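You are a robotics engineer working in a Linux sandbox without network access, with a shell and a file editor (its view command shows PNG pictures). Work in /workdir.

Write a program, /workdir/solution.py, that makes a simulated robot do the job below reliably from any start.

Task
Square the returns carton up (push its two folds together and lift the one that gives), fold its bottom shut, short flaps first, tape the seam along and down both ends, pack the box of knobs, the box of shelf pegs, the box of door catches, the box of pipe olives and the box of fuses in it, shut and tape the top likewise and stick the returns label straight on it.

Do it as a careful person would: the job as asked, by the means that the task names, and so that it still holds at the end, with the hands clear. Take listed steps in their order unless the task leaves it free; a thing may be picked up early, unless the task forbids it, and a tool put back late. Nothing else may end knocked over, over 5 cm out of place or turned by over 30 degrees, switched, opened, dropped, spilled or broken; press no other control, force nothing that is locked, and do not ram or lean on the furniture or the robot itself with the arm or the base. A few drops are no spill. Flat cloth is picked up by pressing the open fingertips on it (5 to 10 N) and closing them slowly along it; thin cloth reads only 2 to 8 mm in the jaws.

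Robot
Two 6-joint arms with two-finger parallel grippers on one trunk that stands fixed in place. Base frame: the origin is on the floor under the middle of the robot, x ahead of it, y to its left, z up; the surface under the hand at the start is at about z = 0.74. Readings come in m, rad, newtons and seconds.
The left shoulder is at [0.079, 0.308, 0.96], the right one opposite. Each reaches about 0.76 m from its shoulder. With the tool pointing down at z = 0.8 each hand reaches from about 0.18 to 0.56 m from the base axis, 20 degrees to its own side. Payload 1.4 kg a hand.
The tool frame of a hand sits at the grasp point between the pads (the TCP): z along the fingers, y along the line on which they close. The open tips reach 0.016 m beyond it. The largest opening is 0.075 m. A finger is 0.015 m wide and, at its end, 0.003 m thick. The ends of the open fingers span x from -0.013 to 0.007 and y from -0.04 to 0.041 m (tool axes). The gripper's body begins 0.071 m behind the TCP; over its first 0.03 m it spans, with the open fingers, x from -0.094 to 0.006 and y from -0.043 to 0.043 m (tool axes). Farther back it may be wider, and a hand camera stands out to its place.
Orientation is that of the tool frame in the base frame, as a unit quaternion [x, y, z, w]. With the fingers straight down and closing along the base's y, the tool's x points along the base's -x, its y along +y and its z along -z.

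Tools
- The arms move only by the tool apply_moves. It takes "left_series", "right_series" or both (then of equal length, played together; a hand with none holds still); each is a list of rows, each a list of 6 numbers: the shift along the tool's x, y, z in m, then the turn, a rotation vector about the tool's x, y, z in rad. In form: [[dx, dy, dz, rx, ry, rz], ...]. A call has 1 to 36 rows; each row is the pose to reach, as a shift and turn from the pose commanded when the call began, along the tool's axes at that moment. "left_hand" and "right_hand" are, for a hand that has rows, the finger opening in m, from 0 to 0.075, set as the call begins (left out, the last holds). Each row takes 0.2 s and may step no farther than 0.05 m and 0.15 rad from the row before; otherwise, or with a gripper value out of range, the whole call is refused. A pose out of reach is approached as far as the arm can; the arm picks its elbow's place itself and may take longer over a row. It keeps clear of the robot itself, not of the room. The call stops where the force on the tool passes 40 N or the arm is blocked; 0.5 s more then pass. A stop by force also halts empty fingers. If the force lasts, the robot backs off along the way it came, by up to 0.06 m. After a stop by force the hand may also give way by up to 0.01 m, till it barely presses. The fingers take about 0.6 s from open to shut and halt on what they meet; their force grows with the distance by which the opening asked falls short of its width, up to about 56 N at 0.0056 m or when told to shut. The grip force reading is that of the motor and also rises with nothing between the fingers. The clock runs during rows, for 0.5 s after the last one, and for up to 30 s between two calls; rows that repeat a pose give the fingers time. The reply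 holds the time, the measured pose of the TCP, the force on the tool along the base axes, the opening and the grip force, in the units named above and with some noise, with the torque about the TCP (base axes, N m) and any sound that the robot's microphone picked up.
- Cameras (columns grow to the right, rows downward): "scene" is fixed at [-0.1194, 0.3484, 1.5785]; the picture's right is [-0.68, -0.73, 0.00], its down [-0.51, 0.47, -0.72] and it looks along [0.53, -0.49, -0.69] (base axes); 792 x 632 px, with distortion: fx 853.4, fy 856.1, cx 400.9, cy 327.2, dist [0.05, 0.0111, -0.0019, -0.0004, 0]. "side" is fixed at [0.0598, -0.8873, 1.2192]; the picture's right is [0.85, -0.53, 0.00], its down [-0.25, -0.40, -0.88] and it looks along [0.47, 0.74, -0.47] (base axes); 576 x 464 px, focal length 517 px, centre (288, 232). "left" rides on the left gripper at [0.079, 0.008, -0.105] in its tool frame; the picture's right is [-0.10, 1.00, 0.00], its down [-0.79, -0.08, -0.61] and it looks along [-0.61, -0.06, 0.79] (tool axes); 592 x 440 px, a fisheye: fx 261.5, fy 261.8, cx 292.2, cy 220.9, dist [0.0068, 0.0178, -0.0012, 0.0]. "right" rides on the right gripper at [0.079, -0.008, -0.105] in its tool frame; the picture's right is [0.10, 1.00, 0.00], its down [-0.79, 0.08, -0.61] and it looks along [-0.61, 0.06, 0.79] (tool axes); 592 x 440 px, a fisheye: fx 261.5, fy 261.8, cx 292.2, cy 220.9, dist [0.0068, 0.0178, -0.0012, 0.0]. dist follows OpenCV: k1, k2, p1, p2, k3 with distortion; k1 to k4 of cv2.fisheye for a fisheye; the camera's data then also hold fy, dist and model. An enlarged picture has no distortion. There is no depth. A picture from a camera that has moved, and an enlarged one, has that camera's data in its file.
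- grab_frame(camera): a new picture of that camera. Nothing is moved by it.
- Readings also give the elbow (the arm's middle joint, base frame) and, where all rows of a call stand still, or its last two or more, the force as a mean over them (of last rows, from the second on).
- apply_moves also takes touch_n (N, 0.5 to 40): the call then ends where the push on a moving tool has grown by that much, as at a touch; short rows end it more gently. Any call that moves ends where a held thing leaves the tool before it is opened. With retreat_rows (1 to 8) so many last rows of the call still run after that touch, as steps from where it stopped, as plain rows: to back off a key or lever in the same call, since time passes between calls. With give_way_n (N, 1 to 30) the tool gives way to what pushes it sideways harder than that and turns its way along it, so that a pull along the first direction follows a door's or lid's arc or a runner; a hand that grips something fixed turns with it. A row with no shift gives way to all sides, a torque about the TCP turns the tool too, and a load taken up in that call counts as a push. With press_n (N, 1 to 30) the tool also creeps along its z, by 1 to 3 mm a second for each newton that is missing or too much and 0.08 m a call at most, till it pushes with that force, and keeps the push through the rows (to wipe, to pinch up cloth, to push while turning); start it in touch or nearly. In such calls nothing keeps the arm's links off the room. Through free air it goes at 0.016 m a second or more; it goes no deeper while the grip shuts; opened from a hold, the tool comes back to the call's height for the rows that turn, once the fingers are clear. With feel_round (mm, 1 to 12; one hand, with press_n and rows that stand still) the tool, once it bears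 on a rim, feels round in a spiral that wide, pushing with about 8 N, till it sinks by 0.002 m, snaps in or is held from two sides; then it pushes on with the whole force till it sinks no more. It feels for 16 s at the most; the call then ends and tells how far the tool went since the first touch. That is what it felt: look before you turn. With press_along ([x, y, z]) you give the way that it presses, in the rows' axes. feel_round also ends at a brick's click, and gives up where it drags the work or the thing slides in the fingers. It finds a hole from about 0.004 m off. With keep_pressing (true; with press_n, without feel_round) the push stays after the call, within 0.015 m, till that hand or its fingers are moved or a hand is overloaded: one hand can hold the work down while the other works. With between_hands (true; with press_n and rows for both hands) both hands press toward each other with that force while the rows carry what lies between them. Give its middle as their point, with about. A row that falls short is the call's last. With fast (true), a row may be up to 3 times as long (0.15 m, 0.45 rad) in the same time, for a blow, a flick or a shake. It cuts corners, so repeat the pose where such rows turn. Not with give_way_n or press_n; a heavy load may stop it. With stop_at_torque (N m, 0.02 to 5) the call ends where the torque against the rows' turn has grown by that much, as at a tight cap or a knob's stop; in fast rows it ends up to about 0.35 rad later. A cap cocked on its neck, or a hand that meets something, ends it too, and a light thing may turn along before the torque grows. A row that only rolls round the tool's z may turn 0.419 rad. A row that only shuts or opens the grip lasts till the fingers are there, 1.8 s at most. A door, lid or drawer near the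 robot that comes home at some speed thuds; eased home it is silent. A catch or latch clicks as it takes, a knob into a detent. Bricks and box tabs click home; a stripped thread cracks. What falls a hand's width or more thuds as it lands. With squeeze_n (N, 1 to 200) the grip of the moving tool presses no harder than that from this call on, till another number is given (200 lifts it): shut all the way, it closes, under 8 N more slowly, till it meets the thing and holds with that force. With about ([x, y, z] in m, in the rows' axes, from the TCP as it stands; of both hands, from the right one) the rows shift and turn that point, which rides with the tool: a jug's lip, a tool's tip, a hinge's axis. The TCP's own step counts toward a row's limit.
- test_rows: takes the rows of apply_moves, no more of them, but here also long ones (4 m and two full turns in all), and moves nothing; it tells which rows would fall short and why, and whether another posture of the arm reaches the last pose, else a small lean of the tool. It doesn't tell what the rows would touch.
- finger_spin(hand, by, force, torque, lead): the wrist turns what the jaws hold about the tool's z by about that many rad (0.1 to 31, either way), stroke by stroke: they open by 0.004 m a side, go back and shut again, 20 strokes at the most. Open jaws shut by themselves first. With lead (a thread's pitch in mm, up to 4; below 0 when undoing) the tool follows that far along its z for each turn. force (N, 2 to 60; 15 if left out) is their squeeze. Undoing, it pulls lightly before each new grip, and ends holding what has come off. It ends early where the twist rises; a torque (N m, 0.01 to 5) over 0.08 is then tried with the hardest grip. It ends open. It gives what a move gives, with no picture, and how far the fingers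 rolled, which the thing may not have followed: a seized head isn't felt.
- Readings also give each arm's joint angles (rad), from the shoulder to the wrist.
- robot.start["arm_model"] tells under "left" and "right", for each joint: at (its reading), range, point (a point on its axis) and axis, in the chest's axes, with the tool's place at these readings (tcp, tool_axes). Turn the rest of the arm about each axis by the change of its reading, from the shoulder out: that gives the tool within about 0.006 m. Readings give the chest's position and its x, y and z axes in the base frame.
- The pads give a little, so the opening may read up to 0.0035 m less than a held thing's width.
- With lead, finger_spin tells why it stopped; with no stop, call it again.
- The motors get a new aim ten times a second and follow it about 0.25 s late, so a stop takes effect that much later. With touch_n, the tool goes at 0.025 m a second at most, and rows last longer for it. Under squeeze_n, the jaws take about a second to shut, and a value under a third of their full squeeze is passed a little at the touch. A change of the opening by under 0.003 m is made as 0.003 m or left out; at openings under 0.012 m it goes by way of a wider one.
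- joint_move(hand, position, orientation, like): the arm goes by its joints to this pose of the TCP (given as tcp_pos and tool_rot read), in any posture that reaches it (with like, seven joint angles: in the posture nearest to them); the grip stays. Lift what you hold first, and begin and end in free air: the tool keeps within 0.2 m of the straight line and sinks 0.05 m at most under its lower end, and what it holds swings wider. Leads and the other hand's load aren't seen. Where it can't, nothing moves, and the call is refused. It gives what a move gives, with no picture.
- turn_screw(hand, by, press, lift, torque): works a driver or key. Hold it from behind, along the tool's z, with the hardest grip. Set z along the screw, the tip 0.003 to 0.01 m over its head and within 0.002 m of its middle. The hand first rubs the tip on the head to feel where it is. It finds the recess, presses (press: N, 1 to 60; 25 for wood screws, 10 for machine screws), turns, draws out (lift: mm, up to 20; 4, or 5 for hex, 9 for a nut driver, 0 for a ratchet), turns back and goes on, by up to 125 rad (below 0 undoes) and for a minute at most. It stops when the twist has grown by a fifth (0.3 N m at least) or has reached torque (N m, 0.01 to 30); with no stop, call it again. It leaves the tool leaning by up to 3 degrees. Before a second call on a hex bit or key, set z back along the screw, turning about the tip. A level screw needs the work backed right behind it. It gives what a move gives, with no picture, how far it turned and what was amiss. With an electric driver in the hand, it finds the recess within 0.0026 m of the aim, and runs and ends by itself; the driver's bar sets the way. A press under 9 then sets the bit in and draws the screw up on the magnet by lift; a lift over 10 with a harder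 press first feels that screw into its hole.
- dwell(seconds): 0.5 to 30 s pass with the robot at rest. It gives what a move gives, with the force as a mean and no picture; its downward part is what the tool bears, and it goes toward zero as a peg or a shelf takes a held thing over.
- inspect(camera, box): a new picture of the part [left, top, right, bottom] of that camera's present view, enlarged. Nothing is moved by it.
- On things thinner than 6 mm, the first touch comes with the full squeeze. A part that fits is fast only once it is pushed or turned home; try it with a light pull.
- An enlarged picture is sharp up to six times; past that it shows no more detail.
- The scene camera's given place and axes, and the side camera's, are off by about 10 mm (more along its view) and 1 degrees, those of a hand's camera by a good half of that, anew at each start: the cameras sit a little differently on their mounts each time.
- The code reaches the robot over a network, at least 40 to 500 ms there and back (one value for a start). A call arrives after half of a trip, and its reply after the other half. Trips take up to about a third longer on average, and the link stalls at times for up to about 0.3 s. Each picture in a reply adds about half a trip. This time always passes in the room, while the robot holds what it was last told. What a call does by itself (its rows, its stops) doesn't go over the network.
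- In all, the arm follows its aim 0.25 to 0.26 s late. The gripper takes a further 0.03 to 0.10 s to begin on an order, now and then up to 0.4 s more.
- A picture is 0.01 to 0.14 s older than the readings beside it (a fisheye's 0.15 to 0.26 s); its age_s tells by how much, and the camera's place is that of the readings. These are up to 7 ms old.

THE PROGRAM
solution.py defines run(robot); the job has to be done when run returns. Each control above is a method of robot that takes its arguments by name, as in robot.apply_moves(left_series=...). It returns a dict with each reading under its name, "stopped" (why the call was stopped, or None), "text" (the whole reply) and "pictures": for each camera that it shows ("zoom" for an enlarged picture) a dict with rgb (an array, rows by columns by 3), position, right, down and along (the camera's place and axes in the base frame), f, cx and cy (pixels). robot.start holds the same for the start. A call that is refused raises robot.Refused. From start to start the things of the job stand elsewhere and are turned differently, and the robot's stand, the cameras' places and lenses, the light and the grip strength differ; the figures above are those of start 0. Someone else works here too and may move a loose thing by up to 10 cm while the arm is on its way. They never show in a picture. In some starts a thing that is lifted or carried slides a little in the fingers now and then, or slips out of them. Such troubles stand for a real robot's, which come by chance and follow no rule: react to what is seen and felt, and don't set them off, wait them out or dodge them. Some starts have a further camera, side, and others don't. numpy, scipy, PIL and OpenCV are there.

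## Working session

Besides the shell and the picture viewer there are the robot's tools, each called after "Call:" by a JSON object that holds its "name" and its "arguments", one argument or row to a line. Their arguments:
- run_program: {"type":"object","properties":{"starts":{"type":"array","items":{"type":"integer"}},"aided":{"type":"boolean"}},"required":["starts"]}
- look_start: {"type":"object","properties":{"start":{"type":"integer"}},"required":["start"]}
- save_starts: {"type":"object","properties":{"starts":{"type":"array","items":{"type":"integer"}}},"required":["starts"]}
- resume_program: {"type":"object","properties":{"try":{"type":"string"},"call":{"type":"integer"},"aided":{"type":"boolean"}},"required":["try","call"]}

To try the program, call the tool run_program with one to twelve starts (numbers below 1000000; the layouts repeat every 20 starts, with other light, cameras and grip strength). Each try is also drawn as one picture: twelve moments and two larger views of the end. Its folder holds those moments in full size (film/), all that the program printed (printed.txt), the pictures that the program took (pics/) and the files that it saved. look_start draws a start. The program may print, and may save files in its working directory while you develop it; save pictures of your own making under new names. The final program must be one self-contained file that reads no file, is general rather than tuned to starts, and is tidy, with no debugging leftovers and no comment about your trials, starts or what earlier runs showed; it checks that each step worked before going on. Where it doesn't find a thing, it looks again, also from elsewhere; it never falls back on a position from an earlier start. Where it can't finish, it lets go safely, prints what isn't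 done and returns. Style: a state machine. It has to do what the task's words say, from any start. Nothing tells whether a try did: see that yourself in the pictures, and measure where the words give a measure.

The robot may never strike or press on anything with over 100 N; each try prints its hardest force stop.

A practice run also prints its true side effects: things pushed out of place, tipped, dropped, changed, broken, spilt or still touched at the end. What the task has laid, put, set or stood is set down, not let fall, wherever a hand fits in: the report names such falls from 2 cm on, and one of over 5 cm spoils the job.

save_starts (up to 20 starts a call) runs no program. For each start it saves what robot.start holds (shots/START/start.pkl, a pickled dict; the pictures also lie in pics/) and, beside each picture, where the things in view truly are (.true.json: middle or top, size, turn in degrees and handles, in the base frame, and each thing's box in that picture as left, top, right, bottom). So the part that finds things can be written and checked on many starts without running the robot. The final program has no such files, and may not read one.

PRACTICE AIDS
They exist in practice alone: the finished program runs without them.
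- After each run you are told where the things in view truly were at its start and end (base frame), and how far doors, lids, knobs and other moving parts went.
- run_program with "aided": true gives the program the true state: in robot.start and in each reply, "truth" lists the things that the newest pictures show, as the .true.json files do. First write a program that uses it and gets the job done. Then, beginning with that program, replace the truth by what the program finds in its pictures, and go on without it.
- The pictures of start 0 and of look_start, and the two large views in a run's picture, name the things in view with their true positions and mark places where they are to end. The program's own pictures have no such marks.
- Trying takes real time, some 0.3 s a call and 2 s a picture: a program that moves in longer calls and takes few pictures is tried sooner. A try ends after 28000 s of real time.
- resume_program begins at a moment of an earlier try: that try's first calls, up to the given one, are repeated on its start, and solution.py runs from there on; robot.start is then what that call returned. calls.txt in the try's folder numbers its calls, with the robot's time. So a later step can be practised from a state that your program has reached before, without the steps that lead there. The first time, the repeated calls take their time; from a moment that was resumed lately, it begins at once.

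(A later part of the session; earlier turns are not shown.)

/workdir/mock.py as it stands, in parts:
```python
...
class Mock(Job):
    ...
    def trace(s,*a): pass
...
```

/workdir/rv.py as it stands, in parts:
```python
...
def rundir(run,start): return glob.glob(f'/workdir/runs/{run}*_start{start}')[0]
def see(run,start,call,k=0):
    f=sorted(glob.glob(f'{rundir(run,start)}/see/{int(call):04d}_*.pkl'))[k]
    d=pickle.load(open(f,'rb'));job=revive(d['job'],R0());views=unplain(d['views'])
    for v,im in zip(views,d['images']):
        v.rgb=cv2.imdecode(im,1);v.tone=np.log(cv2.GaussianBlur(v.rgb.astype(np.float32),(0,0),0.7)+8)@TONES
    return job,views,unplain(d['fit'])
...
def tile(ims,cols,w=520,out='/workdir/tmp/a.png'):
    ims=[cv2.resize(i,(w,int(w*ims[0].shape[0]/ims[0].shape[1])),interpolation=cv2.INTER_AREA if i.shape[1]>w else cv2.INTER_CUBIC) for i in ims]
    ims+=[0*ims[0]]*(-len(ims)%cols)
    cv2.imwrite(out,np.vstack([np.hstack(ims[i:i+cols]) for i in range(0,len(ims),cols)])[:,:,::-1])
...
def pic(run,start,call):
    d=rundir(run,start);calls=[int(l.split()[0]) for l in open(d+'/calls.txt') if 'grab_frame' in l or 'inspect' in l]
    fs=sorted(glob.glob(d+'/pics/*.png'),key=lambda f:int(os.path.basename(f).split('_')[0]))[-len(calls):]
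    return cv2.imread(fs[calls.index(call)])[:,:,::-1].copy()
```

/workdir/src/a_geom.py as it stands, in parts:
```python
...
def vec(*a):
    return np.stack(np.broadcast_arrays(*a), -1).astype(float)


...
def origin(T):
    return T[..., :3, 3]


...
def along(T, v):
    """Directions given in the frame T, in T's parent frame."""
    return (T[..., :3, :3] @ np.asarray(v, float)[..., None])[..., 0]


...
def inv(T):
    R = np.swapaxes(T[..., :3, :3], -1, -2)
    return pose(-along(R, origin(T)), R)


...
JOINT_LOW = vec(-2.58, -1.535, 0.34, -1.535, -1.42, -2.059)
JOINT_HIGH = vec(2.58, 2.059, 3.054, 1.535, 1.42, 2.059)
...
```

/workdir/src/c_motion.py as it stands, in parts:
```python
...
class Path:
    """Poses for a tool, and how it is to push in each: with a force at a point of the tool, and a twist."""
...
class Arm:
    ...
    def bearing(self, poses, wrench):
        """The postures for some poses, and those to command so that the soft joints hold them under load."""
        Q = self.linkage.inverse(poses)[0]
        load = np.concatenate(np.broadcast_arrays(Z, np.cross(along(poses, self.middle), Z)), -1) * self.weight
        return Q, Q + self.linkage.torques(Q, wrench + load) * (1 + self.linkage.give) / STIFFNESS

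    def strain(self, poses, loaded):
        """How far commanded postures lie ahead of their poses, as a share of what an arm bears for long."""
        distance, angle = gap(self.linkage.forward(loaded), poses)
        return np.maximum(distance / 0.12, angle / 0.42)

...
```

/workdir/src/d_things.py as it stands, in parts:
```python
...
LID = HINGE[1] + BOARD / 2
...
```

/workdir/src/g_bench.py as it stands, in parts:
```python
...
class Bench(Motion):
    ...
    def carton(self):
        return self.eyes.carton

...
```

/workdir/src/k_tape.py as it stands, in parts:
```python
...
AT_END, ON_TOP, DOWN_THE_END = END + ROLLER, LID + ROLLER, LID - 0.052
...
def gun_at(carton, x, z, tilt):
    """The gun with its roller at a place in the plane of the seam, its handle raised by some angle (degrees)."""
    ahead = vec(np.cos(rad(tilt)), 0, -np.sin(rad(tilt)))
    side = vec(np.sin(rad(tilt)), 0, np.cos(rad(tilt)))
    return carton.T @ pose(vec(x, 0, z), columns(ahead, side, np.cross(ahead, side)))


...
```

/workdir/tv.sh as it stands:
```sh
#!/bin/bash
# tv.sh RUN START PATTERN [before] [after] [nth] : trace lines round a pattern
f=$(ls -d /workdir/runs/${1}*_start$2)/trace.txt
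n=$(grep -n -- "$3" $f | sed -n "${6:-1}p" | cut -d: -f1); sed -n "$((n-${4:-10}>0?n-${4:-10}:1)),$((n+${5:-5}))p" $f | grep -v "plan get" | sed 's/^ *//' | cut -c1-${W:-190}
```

```bash
cd /workdir && cat > tmp/t1.py <<'EOF'
from rv import *
for s,c in ((63,288),(61,290),(61,373),(82,None),(84,None)):
  cs=[c] if c else [int(l.split('[')[1].split(']')[0]) for i,l in enumerate(L) if 'see watch' in l and 'roller' in ''.join(L[i-3:i])and '-1' in ''.join(L[i-3:i]).split('roller')[1][:6]] if (L:=open(rundir('061',s)+'/trace.txt').readlines()) else []
  for c in cs:
    job,views,fit=see('061',s,c); arm=job.arms['right']; grip=job.holding['right'][1]
    for z in (LID-0.012,DOWN_THE_END):
        T=gun_at(job.carton,vec(-AT_END),z,30.)@grip
        P=Path(T,along(job.carton.T,6*X),origin(inv(grip)))
        Q,L_=arm.bearing(P.poses,P.wrench)
        print(s,c,Q.round(2),(L_-Q).round(2),np.minimum(L_-JOINT_LOW,JOINT_HIGH-L_).round(2),arm.strain(P.poses,L_).round(2))
EOF
./py tmp/t1.py; sed -n 290,296p runs/061_start63/calls.txt | cut -c1-200
```

```text
63 288 [[ 1.53  0.3   1.8   0.05  1.24 -0.51]] [[-0.03 -0.02  0.01  0.12  0.17 -0.14]] [[1.08 1.78 1.25 1.37 0.01 1.42]] [0.72]
63 288 [[ 1.53  0.35  1.89 -0.1   1.24 -0.5 ]] [[-0.03 -0.01  0.01  0.12  0.17 -0.14]] [[1.08 1.72 1.16 1.52 0.01 1.42]] [0.73]
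61 290 [[ 1.46  0.18  2.05 -0.33  1.01 -0.78]] [[-0.03 -0.02 -0.    0.04  0.14 -0.13]] [[1.16 1.7  1.   1.24 0.27 1.15]] [0.53]
61 290 [[ 1.46  0.25  2.14 -0.49  1.01 -0.78]] [[-0.03 -0.02  0.    0.04  0.14 -0.13]] [[1.16 1.77 0.92 1.08 0.27 1.15]] [0.53]
61 373 [[ 1.46  0.12  2.09 -0.28  1.   -0.76]] [[-0.03 -0.02 -0.    0.04  0.14 -0.13]] [[1.15 1.64 0.97 1.29 0.28 1.18]] [0.53]
61 373 [[ 1.46  0.2   2.18 -0.45  1.   -0.76]] [[-0.03 -0.01  0.    0.04  0.14 -0.13]] [[1.15 1.72 0.87 1.13 0.28 1.18]] [0.54]
82 312 [[ 1.56  0.28  1.76  0.17  1.24 -0.35]] [[-0.03 -0.02  0.01  0.12  0.16 -0.13]] [[1.04 1.79 1.28 1.25 0.02 1.58]] [0.7]
82 312 [[ 1.57  0.33  1.87  0.02  1.24 -0.35]] [[-0.03 -0.01  0.01  0.12  0.16 -0.13]] [[1.04 1.74 1.18 1.39 0.02 1.58]] [0.71]
82 674 [[ 1.47  0.31  2.22 -0.63  1.07 -0.69]] [[-0.03 -0.01  0.01  0.07  0.15 -0.13]] [[1.15 1.76 0.82 0.97 0.21 1.25]] [0.6]
82 674 [[ 1.47  0.43  2.26 -0.8   1.07 -0.68]] [[-0.03 -0.01  0.01  0.07  0.15 -0.13]] [[1.14 1.64 0.78 0.81 0.2  1.25]] [0.61]
84 386 [[ 1.53  0.3   1.76  0.14  1.28 -0.45]] [[-0.03 -0.02  0.01  0.12  0.16 -0.13]] [[ 1.08  1.78  1.28  1.28 -0.02  1.48]] [0.69]
84 386 [[ 1.53  0.35  1.86 -0.01  1.28 -0.44]] [[-0.03 -0.01  0.01  0.12  0.16 -0.13]] [[ 1.08  1.72  1.18  1.43 -0.02  1.49]] [0.71]
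290 429.2 s apply_moves
291 430.3 s apply_moves
292 431.4 s apply_moves
293 432.6 s apply_moves
294 434.6 s apply_moves
295 436.6 s apply_moves
296 438.3 s apply_moves
```

```bash
cd /workdir && grep -n "JOINT_LOW\b.*=" src/a_geom.py; S='s/share \([0-9.]*\).* p \[\(.*\)\] wall.*yaw \(.*\) up/\1 [\2] yaw \3/'; W=290 ./tv.sh 061 82 "see watch \[312" 0 16 1 | sed "$S" | cut -c1-200; echo;  W=290 ./tv.sh 061 84 "roller in hand" 10 50 1 | sed "$S" | cut -c1-220
```

```text
187:JOINT_LOW = vec(-2.58, -1.535, 0.34, -1.535, -1.42, -2.059)
see watch [312] sc+si+le 0.91 [ 0.396 -0.138  0.877] yaw -56.0 1.00 corner 88 flaps [90, 90, 90, 92] TRUE [0.324, -0.184, 0.876] yaw -56.0 tilt 90 bbf=90 bw=92 lbf=91 lw=88 fbf=90 rbf=94
[313] t=409.8 r p=[229,109,1070] e=[-3,0,7] a=2 F=[2,-4,-5] w=22/59
[314] t=410.9 r p=[228,108,1049] e=[-3,0,8] a=2 F=[0,0,-3] w=22/60
[315] t=411.9 r p=[229,109,1041] e=[-2,1,0] a=2 F=[0,1,-3] w=22/60
[316] t=413.1 r p=[238,95,1040] e=[-4,2,-1] a=1 F=[-1,1,-3] w=22/60
roller [-135.    0.   37.] 0 False
[317] t=414.5 l p=[432,-55,939] e=[-2,-2,5] a=2 F=[2,-1,16] w=0 r p=[236,99,1038] e=[-2,1,-3] a=3 F=[-4,4,-4] w=22/60 | heard: rip
[318] t=416.6 r p=[235,98,1000] e=[-3,0,-1] a=1 F=[-4,4,-3] w=22/60 | heard: rip
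roller [-138.   -1.   -3.] 2 False
roller [-138.   -1.   -3.] 0 False
[319] t=418.2 r p=[258,65,1037] e=[1,-4,1] a=3 F=[-2,5,-3] w=22/60
roller [-128.   -1.    6.] 0 False
[320] t=420.0 r p=[274,40,1060] e=[-7,6,6] a=2 F=[-6,7,-1] w=22/61 | heard: snap
[321] t=421.8 l p=[431,-56,939] e=[-2,-2,5] a=2 F=[1,0,15] w=0 r p=[256,69,1052] e=[-3,1,-1] a=1 F=[0,-2,-6] w=22/60
[322] t=423.9 l p=[431,-55,992] e=[0,1,-2] a=1 F=[-2,-1,-1] w=0
[323] t=425.5 l p=[403,93,998] e=[-1,-1,0] a=1 F=[3,1,0] w=0
[324] t=426.9 r p=[254,74,1142] e=[-3,1,-3] a=1 F=[1,-5,-7] w=22/60

plan tape the carton where it stands: 0.0183 (1 of 1)
[278] t=433.1 r p=[512,-440,1016] e=[0,0,0] a=0 F=[2,-2,-3] w=22/53
[279] t=435.1 r p=[506,-364,1049] e=[-1,-2,-3] a=1 F=[2,-2,-3] w=22/53
[280] t=438.3 l p=[369,-124,1015] e=[14,-22,15] a=8 F=[-2,4,0] w=75
see watch [283] sc+si+le 0.72 [ 0.385 -0.152  0.877] yaw -60.0 1.00 corner 88 flaps [100, 53, 86, 52] TRUE [0.311, -0.193, 0.876] yaw -60.0 tilt 90 fbf=51 lbf=89 bbf=51 lw=88 rbf=100 bw=92 rw=88
see unfold [283] sc+si+le 0.72 [ 0.386 -0.154  0.877] yaw -59.9 1.00 corner 88 flaps [100, 53, 70, 52] TRUE [0.311, -0.193, 0.876] yaw -60.0 tilt 90 fbf=51 lbf=89 bbf=51 lw=88 rbf=100 bw=92 rw=88
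[284] t=441.9 l p=[372,-128,989] e=[5,-7,-24] a=1 F=[-5,7,-3] w=75
[285] t=445.7 l p=[367,-127,947] e=[0,-6,3] a=2 F=[1,1,17] w=74
[286] t=447.6 l p=[366,-126,946] e=[-1,-4,2] a=1 F=[1,-2,15] w=31/4
see gauge [290] sc+si+le+ri share 0.88 m 0.70 n 175 0.92/0.82 p [ 0.501 -0.363  0.995] yaw 126.9
roller in hand off by [2.2 0.9 5.4]
see watch [293] sc+si+le 0.95 [ 0.386 -0.156  0.877] yaw -59.9 1.00 corner 88 flaps [90, 90, 90, 90] TRUE [0.311, -0.193, 0.876] yaw -60.0 tilt 90 lbf=90 fbf=90 bbf=90 lw=88 bw=92 rbf=99 rw=88
[294] t=452.4 r p=[503,-353,1052] e=[-1,-1,-4] a=1 F=[2,-2,-3] w=22/54
[295] t=453.6 r p=[502,-352,1055] e=[-1,0,-1] a=0 F=[1,-2,-2] w=22/53
[296] t=455.0 r p=[494,-339,1057] e=[0,-2,2] a=1 F=[4,-3,-2] w=22/53
roller [134.   1.   1.] 0 False
[297] t=456.9 l p=[366,-127,946] e=[-1,-5,2] a=1 F=[0,1,15] w=31/3 r p=[498,-342,1058] e=[2,-1,3] a=1 F=[2,-4,-5] w=22/53 | heard: rip
[298] t=459.1 r p=[497,-343,1093] e=[0,-3,-2] a=1 F=[2,-4,-6] w=22/53 | heard: rip
roller [137.  -2.  38.] 2 False
roller [137.  -2.  38.] 2 False
[299] t=460.7 l p=[365,-126,946] e=[-2,-5,2] a=1 F=[2,-2,15] w=31/3 r p=[497,-344,1093] e=[1,-3,0] a=1 F=[-1,0,-4] w=22/53
[300] t=463.5 r p=[467,-294,1142] e=[-2,-1,2] a=1 F=[2,-2,-2] w=22/53
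[301] t=464.8 r p=[470,-292,1140] e=[1,1,-1] a=0 F=[0,-1,-4] w=22/53
[302] t=466.0 r p=[470,-292,1127] e=[1,1,2] a=0 F=[1,-1,-2] w=22/53
roller [112.   2.  60.] 2 False
[303] t=467.9 r p=[471,-291,1129] e=[2,2,2] a=1 F=[1,-2,2] w=22/53 | heard: rip
[304] t=469.9 r p=[447,-256,1134] e=[3,-6,3] a=2 F=[0,-2,5] w=22/53
roller [98.  2. 62.] 3 False
[305] t=471.9 r p=[417,-210,1135] e=[1,-5,3] a=2 F=[1,-1,4] w=22/52 | heard: rip
roller [65. -2. 63.] 4 False
[306] t=473.6 l p=[363,-120,935] e=[-2,6,-66] a=1 F=[-1,2,2] w=30 | left hand out of reach, approached as far as the arm can: row 4 (row 4: the arm would meet the other arm; short by 0.015 m and 0.052 rad)
!!! TROUBLE BOTTOM_TAPE left hand out of reach, approached as far as the arm can
[309] t=477.0 l p=[366,-123,944] e=[0,1,1] a=0 F=[1,-1,1] w=30 r p=[417,-211,1133] e=[0,-1,-2] a=0 F=[0,1,-4] w=22/53
[310] t=478.4 l p=[366,-123,944] e=[0,1,1] a=0 F=[0,0,0] w=30
[311] t=479.9 l p=[357,-106,987] e=[1,-2,-2] a=1 F=[0,0,-1] w=30
[312] t=481.6 r p=[419,-212,1188] e=[2,-1,-5] a=0 F=[-2,0,-7] w=22/52
[313] t=486.6 r p=[493,-618,1020] e=[0,0,0] a=0 F=[-4,4,-7] w=22/53 | heard: snap
[314] t=489.0 r p=[421,-709,820] e=[-2,-1,4] a=1 F=[-1,1,-4] w=22/53
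[315] t=490.5 r p=[428,-705,777] e=[-3,1,2] a=1 F=[0,0,-4] w=22/53
[316] t=491.7 r p=[430,-707,769] e=[-1,-2,5] a=1 F=[1,1,-3] w=22/53
[317] t=493.3 r p=[431,-706,767] e=[0,-1,3] a=1 F=[-2,2,0] w=46
[318] t=495.1 r p=[417,-709,832] e=[-2,1,-4] a=1 F=[0,1,0] w=46
see confirm tape gun [321] sc+si+ri share 0.89 m 0.89 n 279 0.87/0.94/0.89 p [ 0.476 -0.684  0.769] yaw 17.4 TRUE [0.473, -0.678, 0.769] 17.0 0
[322] t=501.6 l p=[390,65,1016] e=[1,0,-3] a=1 F=[3,0,1] w=30 r p=[322,-262,1014] e=[-2,0,0] a=1 F=[0,0,1] w=46
see watch [326] sc+si+le+ri 0.94 [ 0.386 -0.155  0.878] yaw -60.0 1.00 corner 88 flaps [90, 89, 90, 90] TRUE [0.311, -0.193, 0.876] yaw -60.0 tilt 90 fbf=90 rbf=99 lbf=90 bbf=90 rw=88 lw=88 bw=92
=== BOTTOM_TAPE call 326 t=501.6 real 1292
see watch [330] sc+si+le+ri 0.94 [ 0.386 -0.155  0.878] yaw -60.0 1.00 corner 88 flaps [90, 89, 90, 90] TRUE [0.311, -0.193, 0.876] yaw -60.0 tilt 90 fbf=90 rbf=99 lbf=90 bbf=90 rw=88 lw=88 bw=92
[331] t=511.3 r p=[418,-713,839] e=[-1,2,3] a=1 F=[-1,4,0] w=54
see confirm tape gun [334] sc+si+ri share 0.90 m 0.90 n 279 0.90/0.94/0.88 p [ 0.475 -0.684  0.769] yaw 17.2 TRUE [0.473, -0.678, 0.769] 17.0 0
[335] t=514.4 r p=[421,-714,810] e=[-3,-1,4] a=0 F=[0,-2,1] w=54
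[336] t=515.6 r p=[425,-710,803] e=[1,2,-3] a=0 F=[-2,2,0] w=54
[337] t=516.9 r p=[425,-712,806] e=[1,1,0] a=0 F=[-2,2,-1] w=54
[338] t=518.4 r p=[433,-708,766] e=[2,2,-1] a=0 F=[-1,1,0] w=54
[339] t=519.6 r p=[431,-709,766] e=[0,1,-1] a=0 F=[-1,3,1] w=54
[340] t=521.3 r p=[431,-710,765] e=[0,0,-2] a=0 F=[-2,1,0] w=22/52
[341] t=522.9 r p=[424,-711,807] e=[3,2,-9] a=1 F=[0,0,-6] w=22/53
taping [105] [35] 0.014 0.016 [-0.075 -0.     0.067] [ 0.34  0.   -0.94] 0.016 [-0.107  0.076  0.061] [ 0.42 -0.73 -0.53]
plan tape the carton where it stands: 0.0197 (1 of 1)
[342] t=528.5 r p=[519,-442,1013] e=[0,0,0] a=0 F=[3,-3,-3] w=22/53
[343] t=530.6 r p=[516,-373,1050] e=[1,-1,-3] a=1 F=[0,0,-3] w=22/52
[344] t=533.3 l p=[369,-123,1020] e=[25,-41,15] a=13 F=[-2,2,-2] w=75
```

```bash
cd /workdir && S='s/share \([0-9.]*\).* p \[\(.*\)\] wall.*yaw \(.*\) up/\1 [\2] yaw \3/'; W=290 ./tv.sh 061 84 "^ *\[344\]" 0 48 1 | sed "$S" | cut -c1-200; ./py - <<'EOF'
from rv import *
ims=[pic('061',84,c) for c in (281,282,283,345,346,347)]
tile(ims,3,530)
EOF
```

```text
[344] t=533.3 l p=[369,-123,1020] e=[25,-41,15] a=13 F=[-2,2,-2] w=75
see watch [347] sc+si+le 0.93 [ 0.386 -0.156  0.878] yaw -60.0 1.00 corner 88 flaps [90, 90, 90, 90] TRUE [0.311, -0.193, 0.876] yaw -60.0 tilt 90 lbf=90 fbf=90 bbf=90 lw=88 rbf=99 bw=92 rw=88
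[348] t=536.0 l p=[347,-89,1010] e=[-2,1,-6] a=1 F=[2,-4,3] w=75
[349] t=537.3 l p=[350,-91,1021] e=[1,-1,6] a=1 F=[3,-3,2] w=75
[350] t=538.5 l p=[349,-90,1018] e=[0,0,3] a=1 F=[-1,2,-1] w=75
[351] t=542.0 l p=[341,-82,947] e=[-8,8,1] a=2 F=[-1,-2,20] w=75
[352] t=543.9 l p=[342,-81,946] e=[-7,9,1] a=2 F=[0,-1,14] w=32
see gauge [356] sc+si+le+ri share 0.88 m 0.68 n 176 0.92/0.82 p [ 0.512 -0.372  0.997] yaw 127.1
roller in hand off by [0.8 1.2 3.6]
see watch [359] sc+si+le 0.92 [ 0.386 -0.155  0.878] yaw -59.9 1.00 corner 88 flaps [90, 90, 90, 90] TRUE [0.311, -0.193, 0.876] yaw -60.0 tilt 90 lbf=90 lw=88 fbf=90 bbf=90 bw=92 rbf=99
[360] t=548.6 r p=[502,-353,1051] e=[-1,-1,-3] a=1 F=[0,-1,-3] w=22/53
[361] t=549.9 r p=[503,-351,1054] e=[0,1,-1] a=0 F=[1,-1,-3] w=22/53
[362] t=551.3 r p=[496,-338,1055] e=[1,-2,1] a=1 F=[3,-2,-4] w=22/53
roller [134.   1.   1.] 0 False
[363] t=553.2 l p=[341,-80,946] e=[-7,10,0] a=2 F=[-2,3,15] w=32 r p=[497,-339,1057] e=[1,1,3] a=1 F=[2,-3,-5] w=22/53 | heard: rip
[364] t=555.4 r p=[497,-342,1093] e=[0,-2,-1] a=1 F=[1,-3,-5] w=22/54 | heard: rip
roller [137.  -1.  39.] 2 False
roller [137.  -1.  39.] 2 False
[365] t=557.1 l p=[341,-81,946] e=[-7,9,0] a=2 F=[-3,2,13] w=32 r p=[497,-341,1095] e=[0,-1,2] a=1 F=[-2,0,-3] w=22/54
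[366] t=559.9 r p=[469,-292,1141] e=[-1,1,2] a=0 F=[2,-1,-1] w=22/53
[367] t=561.1 r p=[469,-291,1124] e=[0,1,1] a=0 F=[2,-1,-2] w=22/53
roller [109.   1.  60.] 2 False
[368] t=563.0 r p=[470,-292,1126] e=[1,1,2] a=1 F=[1,0,4] w=22/53 | heard: rip
[369] t=565.0 r p=[446,-256,1132] e=[1,-6,3] a=2 F=[1,-2,4] w=22/52 | heard: rip
roller [94.  0. 62.] 4 False
[370] t=567.0 r p=[421,-213,1134] e=[0,-5,3] a=2 F=[2,0,3] w=22/53 | heard: rip
roller [66. -1. 62.] 5 False
[371] t=569.2 l p=[343,-82,1003] e=[2,-1,2] a=1 F=[-3,3,-2] w=31
[372] t=574.0 l p=[398,-25,970] e=[0,0,-3] a=1 F=[2,0,0] w=0
see watch [375] sc+si+le 0.95 [ 0.386 -0.155  0.878] yaw -59.9 1.00 corner 88 flaps [90, 90, 90, 91] TRUE [0.311, -0.193, 0.876] yaw -60.0 tilt 90 lbf=90 lw=88 bbf=90 bw=92 fbf=90 rbf=99
[376] t=578.1 l p=[396,-27,944] e=[-2,-2,6] a=1 F=[-1,0,15] w=0
[377] t=580.8 r p=[377,-138,1130] e=[-1,-4,3] a=1 F=[0,-1,5] w=22/53 | heard: rip
roller [21.  1. 63.] 6 False
[378] t=583.2 r p=[342,-78,1119] e=[-1,-4,3] a=1 F=[0,-2,4] w=22/53 | heard: rip
roller [-14.  -2.  63.] 7 False
[379] t=585.6 r p=[314,-27,1112] e=[0,-3,3] a=1 F=[0,-2,2] w=22/53 | heard: rip
roller [-56.  -1.  63.] 8 False
[380] t=587.4 r p=[294,7,1105] e=[0,-5,2] a=1 F=[2,-3,2] w=22/53 | heard: rip
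roller [-82.  -1.  64.] 9 False
[381] t=588.8 r p=[283,29,1101] e=[0,-3,3] a=1 F=[1,-2,3] w=22/53
roller [-101.   -1.   64.] 9 False
[382] t=590.1 r p=[276,41,1098] e=[-1,-4,2] a=1 F=[0,-3,2] w=22/53 | heard: rip
roller [-111.   -0.   64.] 10 False
roller [-111.   -0.   64.] 10 False
[383] t=591.6 r p=[276,36,1099] e=[-1,-3,4] a=1 F=[-1,3,-2] w=22/53
see watch [386] sc+si+le 0.94 [ 0.386 -0.155  0.878] yaw -60.1 1.00 corner 88 flaps [90, 90, 90, 91] TRUE [0.311, -0.193, 0.877] yaw -60.0 tilt 90 lbf=90 lw=88 bbf=90 bw=92 fbf=90
[387] t=595.5 r p=[244,95,1077] e=[-2,2,3] a=2 F=[0,-2,-5] w=22/53
[388] t=596.9 r p=[245,94,1057] e=[-1,1,3] a=2 F=[-1,3,-3] w=22/53
[389] t=598.2 r p=[244,95,1052] e=[-2,2,-2] a=1 F=[0,0,-4] w=22/53
```

View /workdir/tmp/a.png

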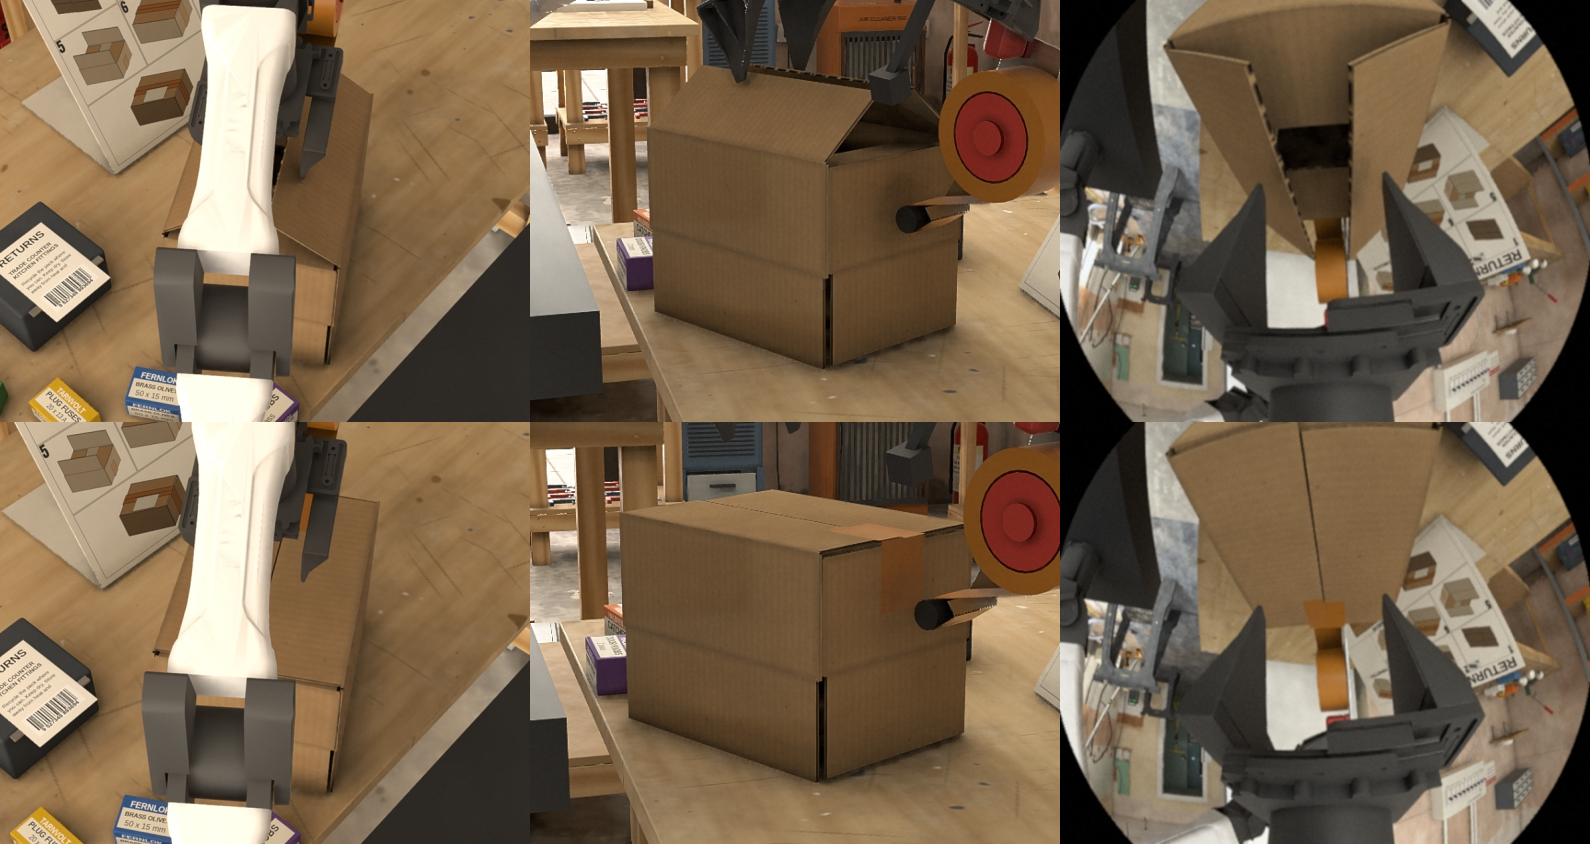

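```bash
cd /workdir && S='s/share \([0-9.]*\).* p \[\(.*\)\] wall.*yaw \(.*\) up/\1 [\2] yaw \3/'; W=290 ./tv.sh 061 84 "^ *\[389\]" 0 22 1 | sed "$S" | cut -c1-200; sed -n 180,250p src/a_geom.py
```

```text
[389] t=598.2 r p=[244,95,1052] e=[-2,2,-2] a=1 F=[0,0,-4] w=22/53
[390] t=599.4 r p=[246,94,1051] e=[0,1,-4] a=0 F=[0,-1,-4] w=22/53
[391] t=601.0 r p=[254,81,1053] e=[-1,3,-1] a=1 F=[-1,2,-3] w=22/53
roller [-134.    2.   38.] 0 False
[392] t=602.9 l p=[396,-27,944] e=[-3,-2,7] a=1 F=[1,0,16] w=0 r p=[263,52,1059] e=[11,-30,5] a=13 F=[0,0,-2] w=22/54
[393] t=605.1 r p=[264,38,1028] e=[11,-43,13] a=20 F=[-1,1,0] w=22/53 | heard: snap
roller [-57. -36.  64.] 0 True
[394] t=607.0 r p=[253,60,1043] e=[4,-28,29] a=14 F=[0,-2,4] w=22/53
[395] t=608.6 r p=[247,90,1053] e=[1,-3,-2] a=2 F=[1,-3,-5] w=22/53 | heard: rip
[396] t=609.8 r p=[246,92,1056] e=[0,-1,2] a=1 F=[1,0,-5] w=22/53
[397] t=611.3 r p=[254,78,1057] e=[-1,0,2] a=1 F=[-1,3,-3] w=22/53
roller [-131.   -1.   42.] 1 True
[398] t=613.1 l p=[395,-26,944] e=[-3,-2,6] a=1 F=[1,0,18] w=0 r p=[268,40,1060] e=[13,-39,6] a=18 F=[0,2,-4] w=22/53 | heard: snap
[399] t=615.4 r p=[267,33,1026] e=[13,-46,11] a=20 F=[-1,0,-2] w=22/53
roller [-51. -38.  62.] 1 True
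roller [-51. -38.  62.] 0 False
[400] t=618.0 r p=[315,-53,1065] e=[8,-40,29] a=17 F=[0,1,3] w=22/53
roller [ 24. -35.  65.] 0 False
[401] t=621.2 r p=[373,-142,1097] e=[13,-36,42] a=15 F=[0,1,2] w=22/53
roller [ 99. -13.  64.] 0 False
[402] t=624.6 r p=[426,-236,1080] e=[12,-37,14] a=13 F=[-2,0,-7] w=22/53
roller [171. -18.  27.] 0 False
[403] t=627.9 r p=[481,-327,1097] e=[17,-40,26] a=14 F=[-2,1,-5] w=22/53
# counted alike for both arms.
# ----------------------------------------------------------------------------
HANDS = ("left", "right")
OTHER = {"left": "right", "right": "left"}
SHOULDER = {"left": vec(0.06, 0.3, 0.96), "right": vec(0.06, -0.3, 0.96)}
SHOULDER_OUT, UPPER_ARM, FOREARM, FOREARM_BEND, WRIST_LINK = 0.02, 0.264, 0.2522, 0.2401, 0.074
WRIST_TO_TCP = vec(0.044, 0, 0.1663)
JOINT_LOW = vec(-2.58, -1.535, 0.34, -1.535, -1.42, -2.059)
JOINT_HIGH = vec(2.58, 2.059, 3.054, 1.535, 1.42, 2.059)
STIFFNESS = vec(80, 80, 80, 10, 10, 10)
FRICTION_LAG = vec(4, 10, 10, 7, 7, 5) / 1000
OPEN = 0.075
TIP = vec(0, 0, 0.016)
HAND_CAMERA = pose((0.079, 0, -0.105), axes(vec(-0.61, 0, 0.79), x=Y))

HAND_BALLS = np.array([(-0.044, 0, -0.166, 0.036), (-0.044, 0, -0.128, 0.034), (-0.044, 0, -0.092, 0.036),
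                       (0.085, 0, -0.115, 0.022), (0.05, 0, -0.11, 0.011), (0.02, 0, -0.105, 0.011)]
                      + [(x, y, -0.083, 0.02) for x in (-0.076, -0.012) for y in (-0.026, 0.026)])
FINGER_BALLS = np.repeat([(-0.052, 0.01, -0.056, 0.018), (-0.032, 0.008, -0.036, 0.014), (-0.01, 0.01, -0.052, 0.016),
                          (-0.008, 0.007, -0.026, 0.012), (-0.006, 0.004, -0.006, 0.009), (-0.003, 0.002, 0.009, 0.007)],
                         2, axis=0)
FOREARM_BALLS = np.array([(0.027, y, 0.051, 0.05) for y in (-0.035, 0.035)]
                         + [(x, 0, 0.06, 0.036) for x in (0.086, 0.12, 0.155, 0.19)] + [(0.245, 0, 0.06, 0.048)])
FORE, BODY, CAMERA, FINGERS, TIPS = (slice(*s) for s in ((6, 13), (15, 25), (18, 21), (25, 37), (31, 37)))
NO_BALLS = np.zeros((0, 4))


def own_weight(Q):
    """The torques that an arm's weight puts on its joints."""
    _, upper, elbow, wrist, sway, _ = np.moveaxis(Q, -1, 0)
    pitch = upper + elbow + wrist
    at_wrist = (0.93 + 0.57 * np.cos(sway)) * np.sin(pitch)
    at_elbow = at_wrist + 5 * np.sin(upper + elbow - FOREARM_BEND)
    return vec(0, at_elbow + 8.3 * np.sin(upper), at_elbow, at_wrist, 0.57 * np.sin(sway) * np.cos(pitch), 0)


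class Linkage:
    """Where an arm truly is for its joints' readings. Its errors are those of its stand (a shift and a tilt),
    of its six readings and of its camera's mount (a shift and a turn along the tool's axes), and how much
    its large and its small joints give beyond their motors."""

    def __init__(self, hand, errors=np.zeros(19)):
        self.base = pose(SHOULDER[hand] + errors[:3], rot((*errors[3:5], 0)))
        self.offset, self.mount, self.give = errors[5:11], errors[11:17], np.repeat(errors[17:], 3)

    def sag(self, Q):
        return self.offset + self.give / STIFFNESS * own_weight(Q)

    def chain(self, Q):
        """A point on each joint's axis, the axes, and the tool's pose."""
        q = np.moveaxis(Q + self.sag(Q), -1, 0)
        B = self.base[:3, :3]
        out, across, up = heading(q[0]) @ B.T, heading(q[0] + math.pi / 2) @ B.T, B[:, 2]

        def link(angle):
            return times(np.sin(angle), out) + times(np.cos(angle), up)

        pitch = q[1] + q[2] + q[3]
        shoulder = origin(self.base) + SHOULDER_OUT * out
        elbow = shoulder + UPPER_ARM * link(q[1])
        wrist = elbow + FOREARM * link(q[1] + q[2] - FOREARM_BEND)
        ahead, under = link(pitch), link(pitch + math.pi / 2)
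        centre = wrist + WRIST_LINK * ahead
        z = times(np.cos(q[4]), ahead) - times(np.sin(q[4]), across)
        side = np.cross(z, under)
        x = times(np.cos(q[5]), under) + times(np.sin(q[5]), side)
        R = columns(x, np.cross(z, x), z)
        points = np.stack(np.broadcast_arrays(origin(self.base), shoulder, elbow, wrist, centre, centre), -2)
        turns = np.stack(np.broadcast_arrays(up, across, across, across, under, z), -2)
        return points, turns, pose(centre + R @ WRIST_TO_TCP, R)
```

```bash
cd /workdir && S='s/share \([0-9.]*\).* p \[\(.*\)\] wall.*yaw \(.*\) up/\1 [\2] yaw \3/'; W=290 ./tv.sh 061 61 "=== TURN" 0 70 1 | sed "$S" | cut -c1-170 | grep -v "^plan"; ls runs/061_start61/film
```

```text
=== TURN call 402 t=565.6 real 1473
[403] t=570.7 l p=[349,20,875] e=[0,0,0] a=0 F=[1,0,1] w=0 r p=[517,-277,953] e=[0,0,0] a=0 F=[-3,2,-1] w=0
[404] t=573.5 l p=[309,-18,852] e=[-3,3,-1] a=0 F=[1,0,1] w=0 r p=[533,-258,852] e=[-2,1,1] a=0 F=[-2,0,2] w=0
see watch [407] sc+le+ri 0.95 [ 0.453 -0.114  0.877] yaw -44.5 -1.00 corner 89 flaps [0, 2, 1, -1] TRUE [0.395, -0.176, 0.876] yaw -44.0 tilt 90 lw=90 rw=90 rbf=90 lbf=90
[408] t=575.2 l p=[323,-34,854] e=[-2,1,1] a=0 F=[-1,2,1] w=0 r p=[520,-244,847] e=[0,0,-3] a=1 F=[3,-2,-1] w=0
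[409] t=576.2 l p=[325,-34,850] e=[0,0,-2] a=0 F=[-2,1,0] w=0 r p=[520,-244,849] e=[-1,1,-1] a=0 F=[2,-1,-1] w=0
[410] t=577.2 l p=[331,-40,850] e=[-1,2,-3] a=1 F=[-2,3,0] w=0 r p=[515,-240,850] e=[2,-3,0] a=0 F=[3,-3,-1] w=0
[411] t=579.3 l p=[333,-37,847] e=[0,4,-6] a=1 F=[-9,10,0] w=0 r p=[514,-240,852] e=[1,-2,2] a=1 F=[9,-9,-2] w=0
[412] t=583.1 l p=[364,-3,910] e=[-3,3,-11] a=2 F=[-7,6,-2] w=0 r p=[549,-202,923] e=[1,0,5] a=1 F=[6,-6,-1] w=0
[413] t=585.7 l p=[331,-84,913] e=[-3,3,-8] a=2 F=[-7,8,-2] w=0 r p=[506,-293,925] e=[2,1,7] a=1 F=[4,-5,0] w=0
[414] t=593.5 l p=[406,-22,847] e=[0,0,0] a=0 F=[-6,6,2] w=0 r p=[581,-231,861] e=[0,0,0] a=0 F=[3,-6,2] w=0
[415] t=595.6 l p=[403,-26,832] e=[3,1,2] a=1 F=[-6,8,0] w=0 r p=[577,-235,859] e=[6,-1,32] a=5 F=[10,-7,2] w=0
[416] t=597.9 l p=[383,-6,830] e=[2,-1,0] a=0 F=[1,-1,-2] w=0 r p=[590,-255,835] e=[0,1,8] a=1 F=[-5,2,1] w=0
[417] t=602.5 l p=[407,38,918] e=[0,0,0] a=0 F=[-1,0,-2] w=0 r p=[426,-278,990] e=[0,0,0] a=0 F=[2,-1,1] w=0
[418] t=604.1 l p=[406,52,948] e=[-2,1,-2] a=0 F=[0,-1,-1] w=0 r p=[387,-288,1000] e=[-1,0,0] a=0 F=[1,0,0] w=0
see watch [421] sc+le+ri 0.56 [ 0.483 -0.142  0.791] yaw -48.1 1.00 corner 89 flaps [2, 6, 2, -14] TRUE [0.52, -0.111, 0.915] yaw -48.0 tilt 180 lw=90 lbf=90 fbf=90 bbf=9
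see seek [422] sc+le+ri 0.94 [ 0.519 -0.109  0.829] yaw -48.4 -0.00 corner 90 flaps [0, 1, 0, -2] TRUE [0.52, -0.111, 0.915] yaw -48.0 tilt 180 lw=90 lbf=90 fbf=90 bbf=90
!!! TROUBLE TURN the carton isn't upright
[423] t=608.3 l p=[406,52,951] e=[0,0,3] a=1 F=[2,-2,0] w=0 r p=[386,-289,999] e=[-1,-1,-1] a=0 F=[2,-1,2] w=0
[424] t=609.6 l p=[406,52,951] e=[0,1,3] a=0 F=[3,-1,0] w=0
[425] t=611.2 l p=[458,92,986] e=[-2,0,-1] a=0 F=[-2,0,0] w=0 r p=[415,-239,1032] e=[-1,0,0] a=0 F=[3,0,2] w=0
see watch [428] sc+le+ri 0.96 [ 0.518 -0.11   0.829] yaw -48.4 -0.00 corner 90 flaps [0, 1, 0, 0] TRUE [0.52, -0.111, 0.915] yaw -48.0 tilt 180 lw=90 lbf=90 fbf=90 rw=90 
=== TURN call 428 t=611.2 real 1609
[429] t=616.8 l p=[399,10,877] e=[0,0,0] a=0 F=[1,0,2] w=0 r p=[542,-242,986] e=[0,0,0] a=0 F=[0,0,0] w=0
[430] t=619.6 l p=[382,-6,870] e=[-1,1,0] a=0 F=[0,-1,1] w=0 r p=[592,-256,868] e=[0,2,-2] a=0 F=[0,-2,0] w=0
see watch [433] sc+le+ri 0.96 [ 0.517 -0.11   0.829] yaw -48.2 -0.00 corner 90 flaps [0, 0, 1, 1] TRUE [0.52, -0.111, 0.915] yaw -48.0 tilt 180 rw=90 lw=90 rbf=90 lbf=90 
[434] t=621.4 l p=[394,-23,872] e=[-2,0,2] a=0 F=[-1,2,0] w=0 r p=[579,-242,864] e=[1,1,-5] a=0 F=[3,-2,0] w=0
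[435] t=622.4 l p=[395,-22,869] e=[0,0,-1] a=0 F=[-2,2,0] w=0 r p=[578,-244,868] e=[-1,-1,-2] a=0 F=[3,-1,0] w=0
[436] t=623.5 l p=[399,-28,866] e=[-3,2,-4] a=1 F=[-2,2,-1] w=0 r p=[571,-239,869] e=[0,-3,0] a=1 F=[1,-2,0] w=0
[437] t=625.6 l p=[400,-27,866] e=[-2,3,-4] a=1 F=[-9,9,1] w=0 r p=[571,-238,872] e=[-1,-2,2] a=1 F=[5,-8,-1] w=0
[438] t=629.9 l p=[430,10,898] e=[-10,6,-23] a=4 F=[1,0,0] w=0 r p=[610,-202,933] e=[1,0,12] a=2 F=[0,-1,0] w=0 | stopped: stopped in row 16 (left hand): the arm was bloc
!!! TROUBLE TURN stopped in row 16 (left hand): the arm was blocked (hand on something outside)
[441] t=632.6 l p=[432,7,903] e=[0,0,0] a=0 F=[-1,0,0] w=0 r p=[608,-202,932] e=[0,0,0] a=0 F=[4,0,0] w=0
[442] t=633.8 l p=[432,7,903] e=[0,0,0] a=0 F=[1,0,0] w=0
[443] t=635.2 l p=[412,26,952] e=[0,-1,-4] a=0 F=[1,-2,-1] w=0
[444] t=636.4 r p=[597,-242,956] e=[0,1,-1] a=0 F=[-4,2,-1] w=0
[445] t=639.9 l p=[393,59,985] e=[0,0,-2] a=0 F=[-1,0,-1] w=0 r p=[411,-255,1019] e=[2,-1,0] a=0 F=[2,-1,0] w=0
see watch [448] sc+le+ri 0.96 [ 0.529 -0.096  0.829] yaw -50.8 -0.00 corner 90 flaps [0, 1, 1, 0] TRUE [0.532, -0.096, 0.915] yaw -51.0 tilt 180 lw=90 lbf=90 fbf=90 rw=90
=== TURN call 448 t=639.9 real 1703
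[449] t=644.5 l p=[397,14,870] e=[-1,2,0] a=0 F=[1,0,1] w=0 r p=[598,-249,874] e=[1,-1,4] a=1 F=[-3,1,1] w=0
see watch [452] sc+le+ri 0.98 [ 0.529 -0.095  0.829] yaw -50.6 -0.00 corner 90 flaps [0, 0, 1, 1] TRUE [0.532, -0.096, 0.915] yaw -51.0 tilt 180 lw=90 rw=90 lbf=90 rbf=90
[453] t=646.2 l p=[410,-4,871] e=[-1,0,1] a=0 F=[-2,2,1] w=0 r p=[585,-232,864] e=[0,-1,-6] a=1 F=[4,-1,-2] w=0
[454] t=647.3 r p=[585,-231,872] e=[0,1,2] a=0 F=[3,-2,-1] w=0
[455] t=648.3 l p=[414,-9,869] e=[-3,3,-1] a=1 F=[-2,3,0] w=0 r p=[580,-225,872] e=[1,-1,2] a=1 F=[5,-4,-1] w=0
[456] t=650.3 l p=[415,-7,866] e=[-2,4,-4] a=1 F=[-9,11,0] w=0 r p=[579,-224,873] e=[0,0,3] a=1 F=[7,-7,-1] w=0
[457] t=654.1 l p=[451,24,910] e=[-5,3,-11] a=2 F=[-7,7,-3] w=0 r p=[616,-191,934] e=[-1,1,13] a=2 F=[3,-6,0] w=0
[458] t=657.6 l p=[330,-83,912] e=[-4,4,-9] a=2 F=[-8,10,-1] w=0 r p=[505,-292,922] e=[1,1,1] a=1 F=[9,-8,0] w=0
[459] t=665.4 l p=[404,-25,849] e=[0,0,0] a=0 F=[-7,6,1] w=0 r p=[582,-229,872] e=[0,0,0] a=0 F=[4,-6,4] w=0
[460] t=667.2 l p=[401,-27,833] e=[1,0,3] a=0 F=[-6,7,2] w=0 r p=[579,-231,866] e=[8,1,36] a=6 F=[9,-6,4] w=0
[461] t=669.4 l p=[380,-6,831] e=[-1,-1,1] a=1 F=[0,0,-1] w=0 r p=[592,-253,841] e=[1,2,11] a=1 F=[-5,2,1] w=0
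[462] t=674.2 l p=[410,41,927] e=[0,0,0] a=0 F=[1,0,-2] w=0 r p=[413,-285,995] e=[0,0,0] a=0 F=[3,-1,0] w=0
[463] t=675.6 l p=[408,51,949] e=[0,0,-2] a=0 F=[0,-1,-2] w=0 r p=[388,-289,1001] e=[0,-1,-1] a=0 F=[1,1,1] w=0
see watch [466] sc+le+ri 0.56 [ 0.486 -0.136  0.792] yaw -48.5 1.00 corner 90 flaps [1, 4, 3, -11] TRUE [0.521, -0.106, 0.915] yaw -47.0 tilt 180 lw=90 lbf=90 fbf=90 bbf=
see seek [467] sc+le+ri 0.91 [ 0.52  -0.104  0.829] yaw -47.1 0.00 corner 90 flaps [4, 1, 0, -1] TRUE [0.521, -0.106, 0.915] yaw -47.0 tilt 180 lw=90 lbf=90 fbf=90 bbf=90
!!! TROUBLE TURN the carton isn't upright
[468] t=680.0 l p=[409,51,949] e=[0,0,1] a=0 F=[1,-1,-1] w=0 r p=[387,-288,999] e=[-1,0,-2] a=0 F=[1,0,-1] w=0
[469] t=681.2 l p=[409,51,949] e=[0,0,1] a=0 F=[0,0,0] w=0
[470] t=682.9 l p=[459,97,984] e=[-1,0,-2] a=0 F=[-2,0,0] w=0 r p=[417,-236,1032] e=[-1,-2,0] a=0 F=[2,-1,0] w=0
see watch [473] sc+le+ri 0.96 [ 0.519 -0.105  0.829] yaw -47.1 -0.00 corner 90 flaps [2, 1, 0, 0] TRUE [0.521, -0.106, 0.915] yaw -47.0 tilt 180 lw=90 lbf=90 fbf=90 bbf=9
00_0s.png
01_31s.png
02_56s.png
03_93s.png
04_137s.png
05_171s.png
06_240s.png
07_300s.png
08_418s.png
09_577s.png
10_640s.png
11_683s.png
```

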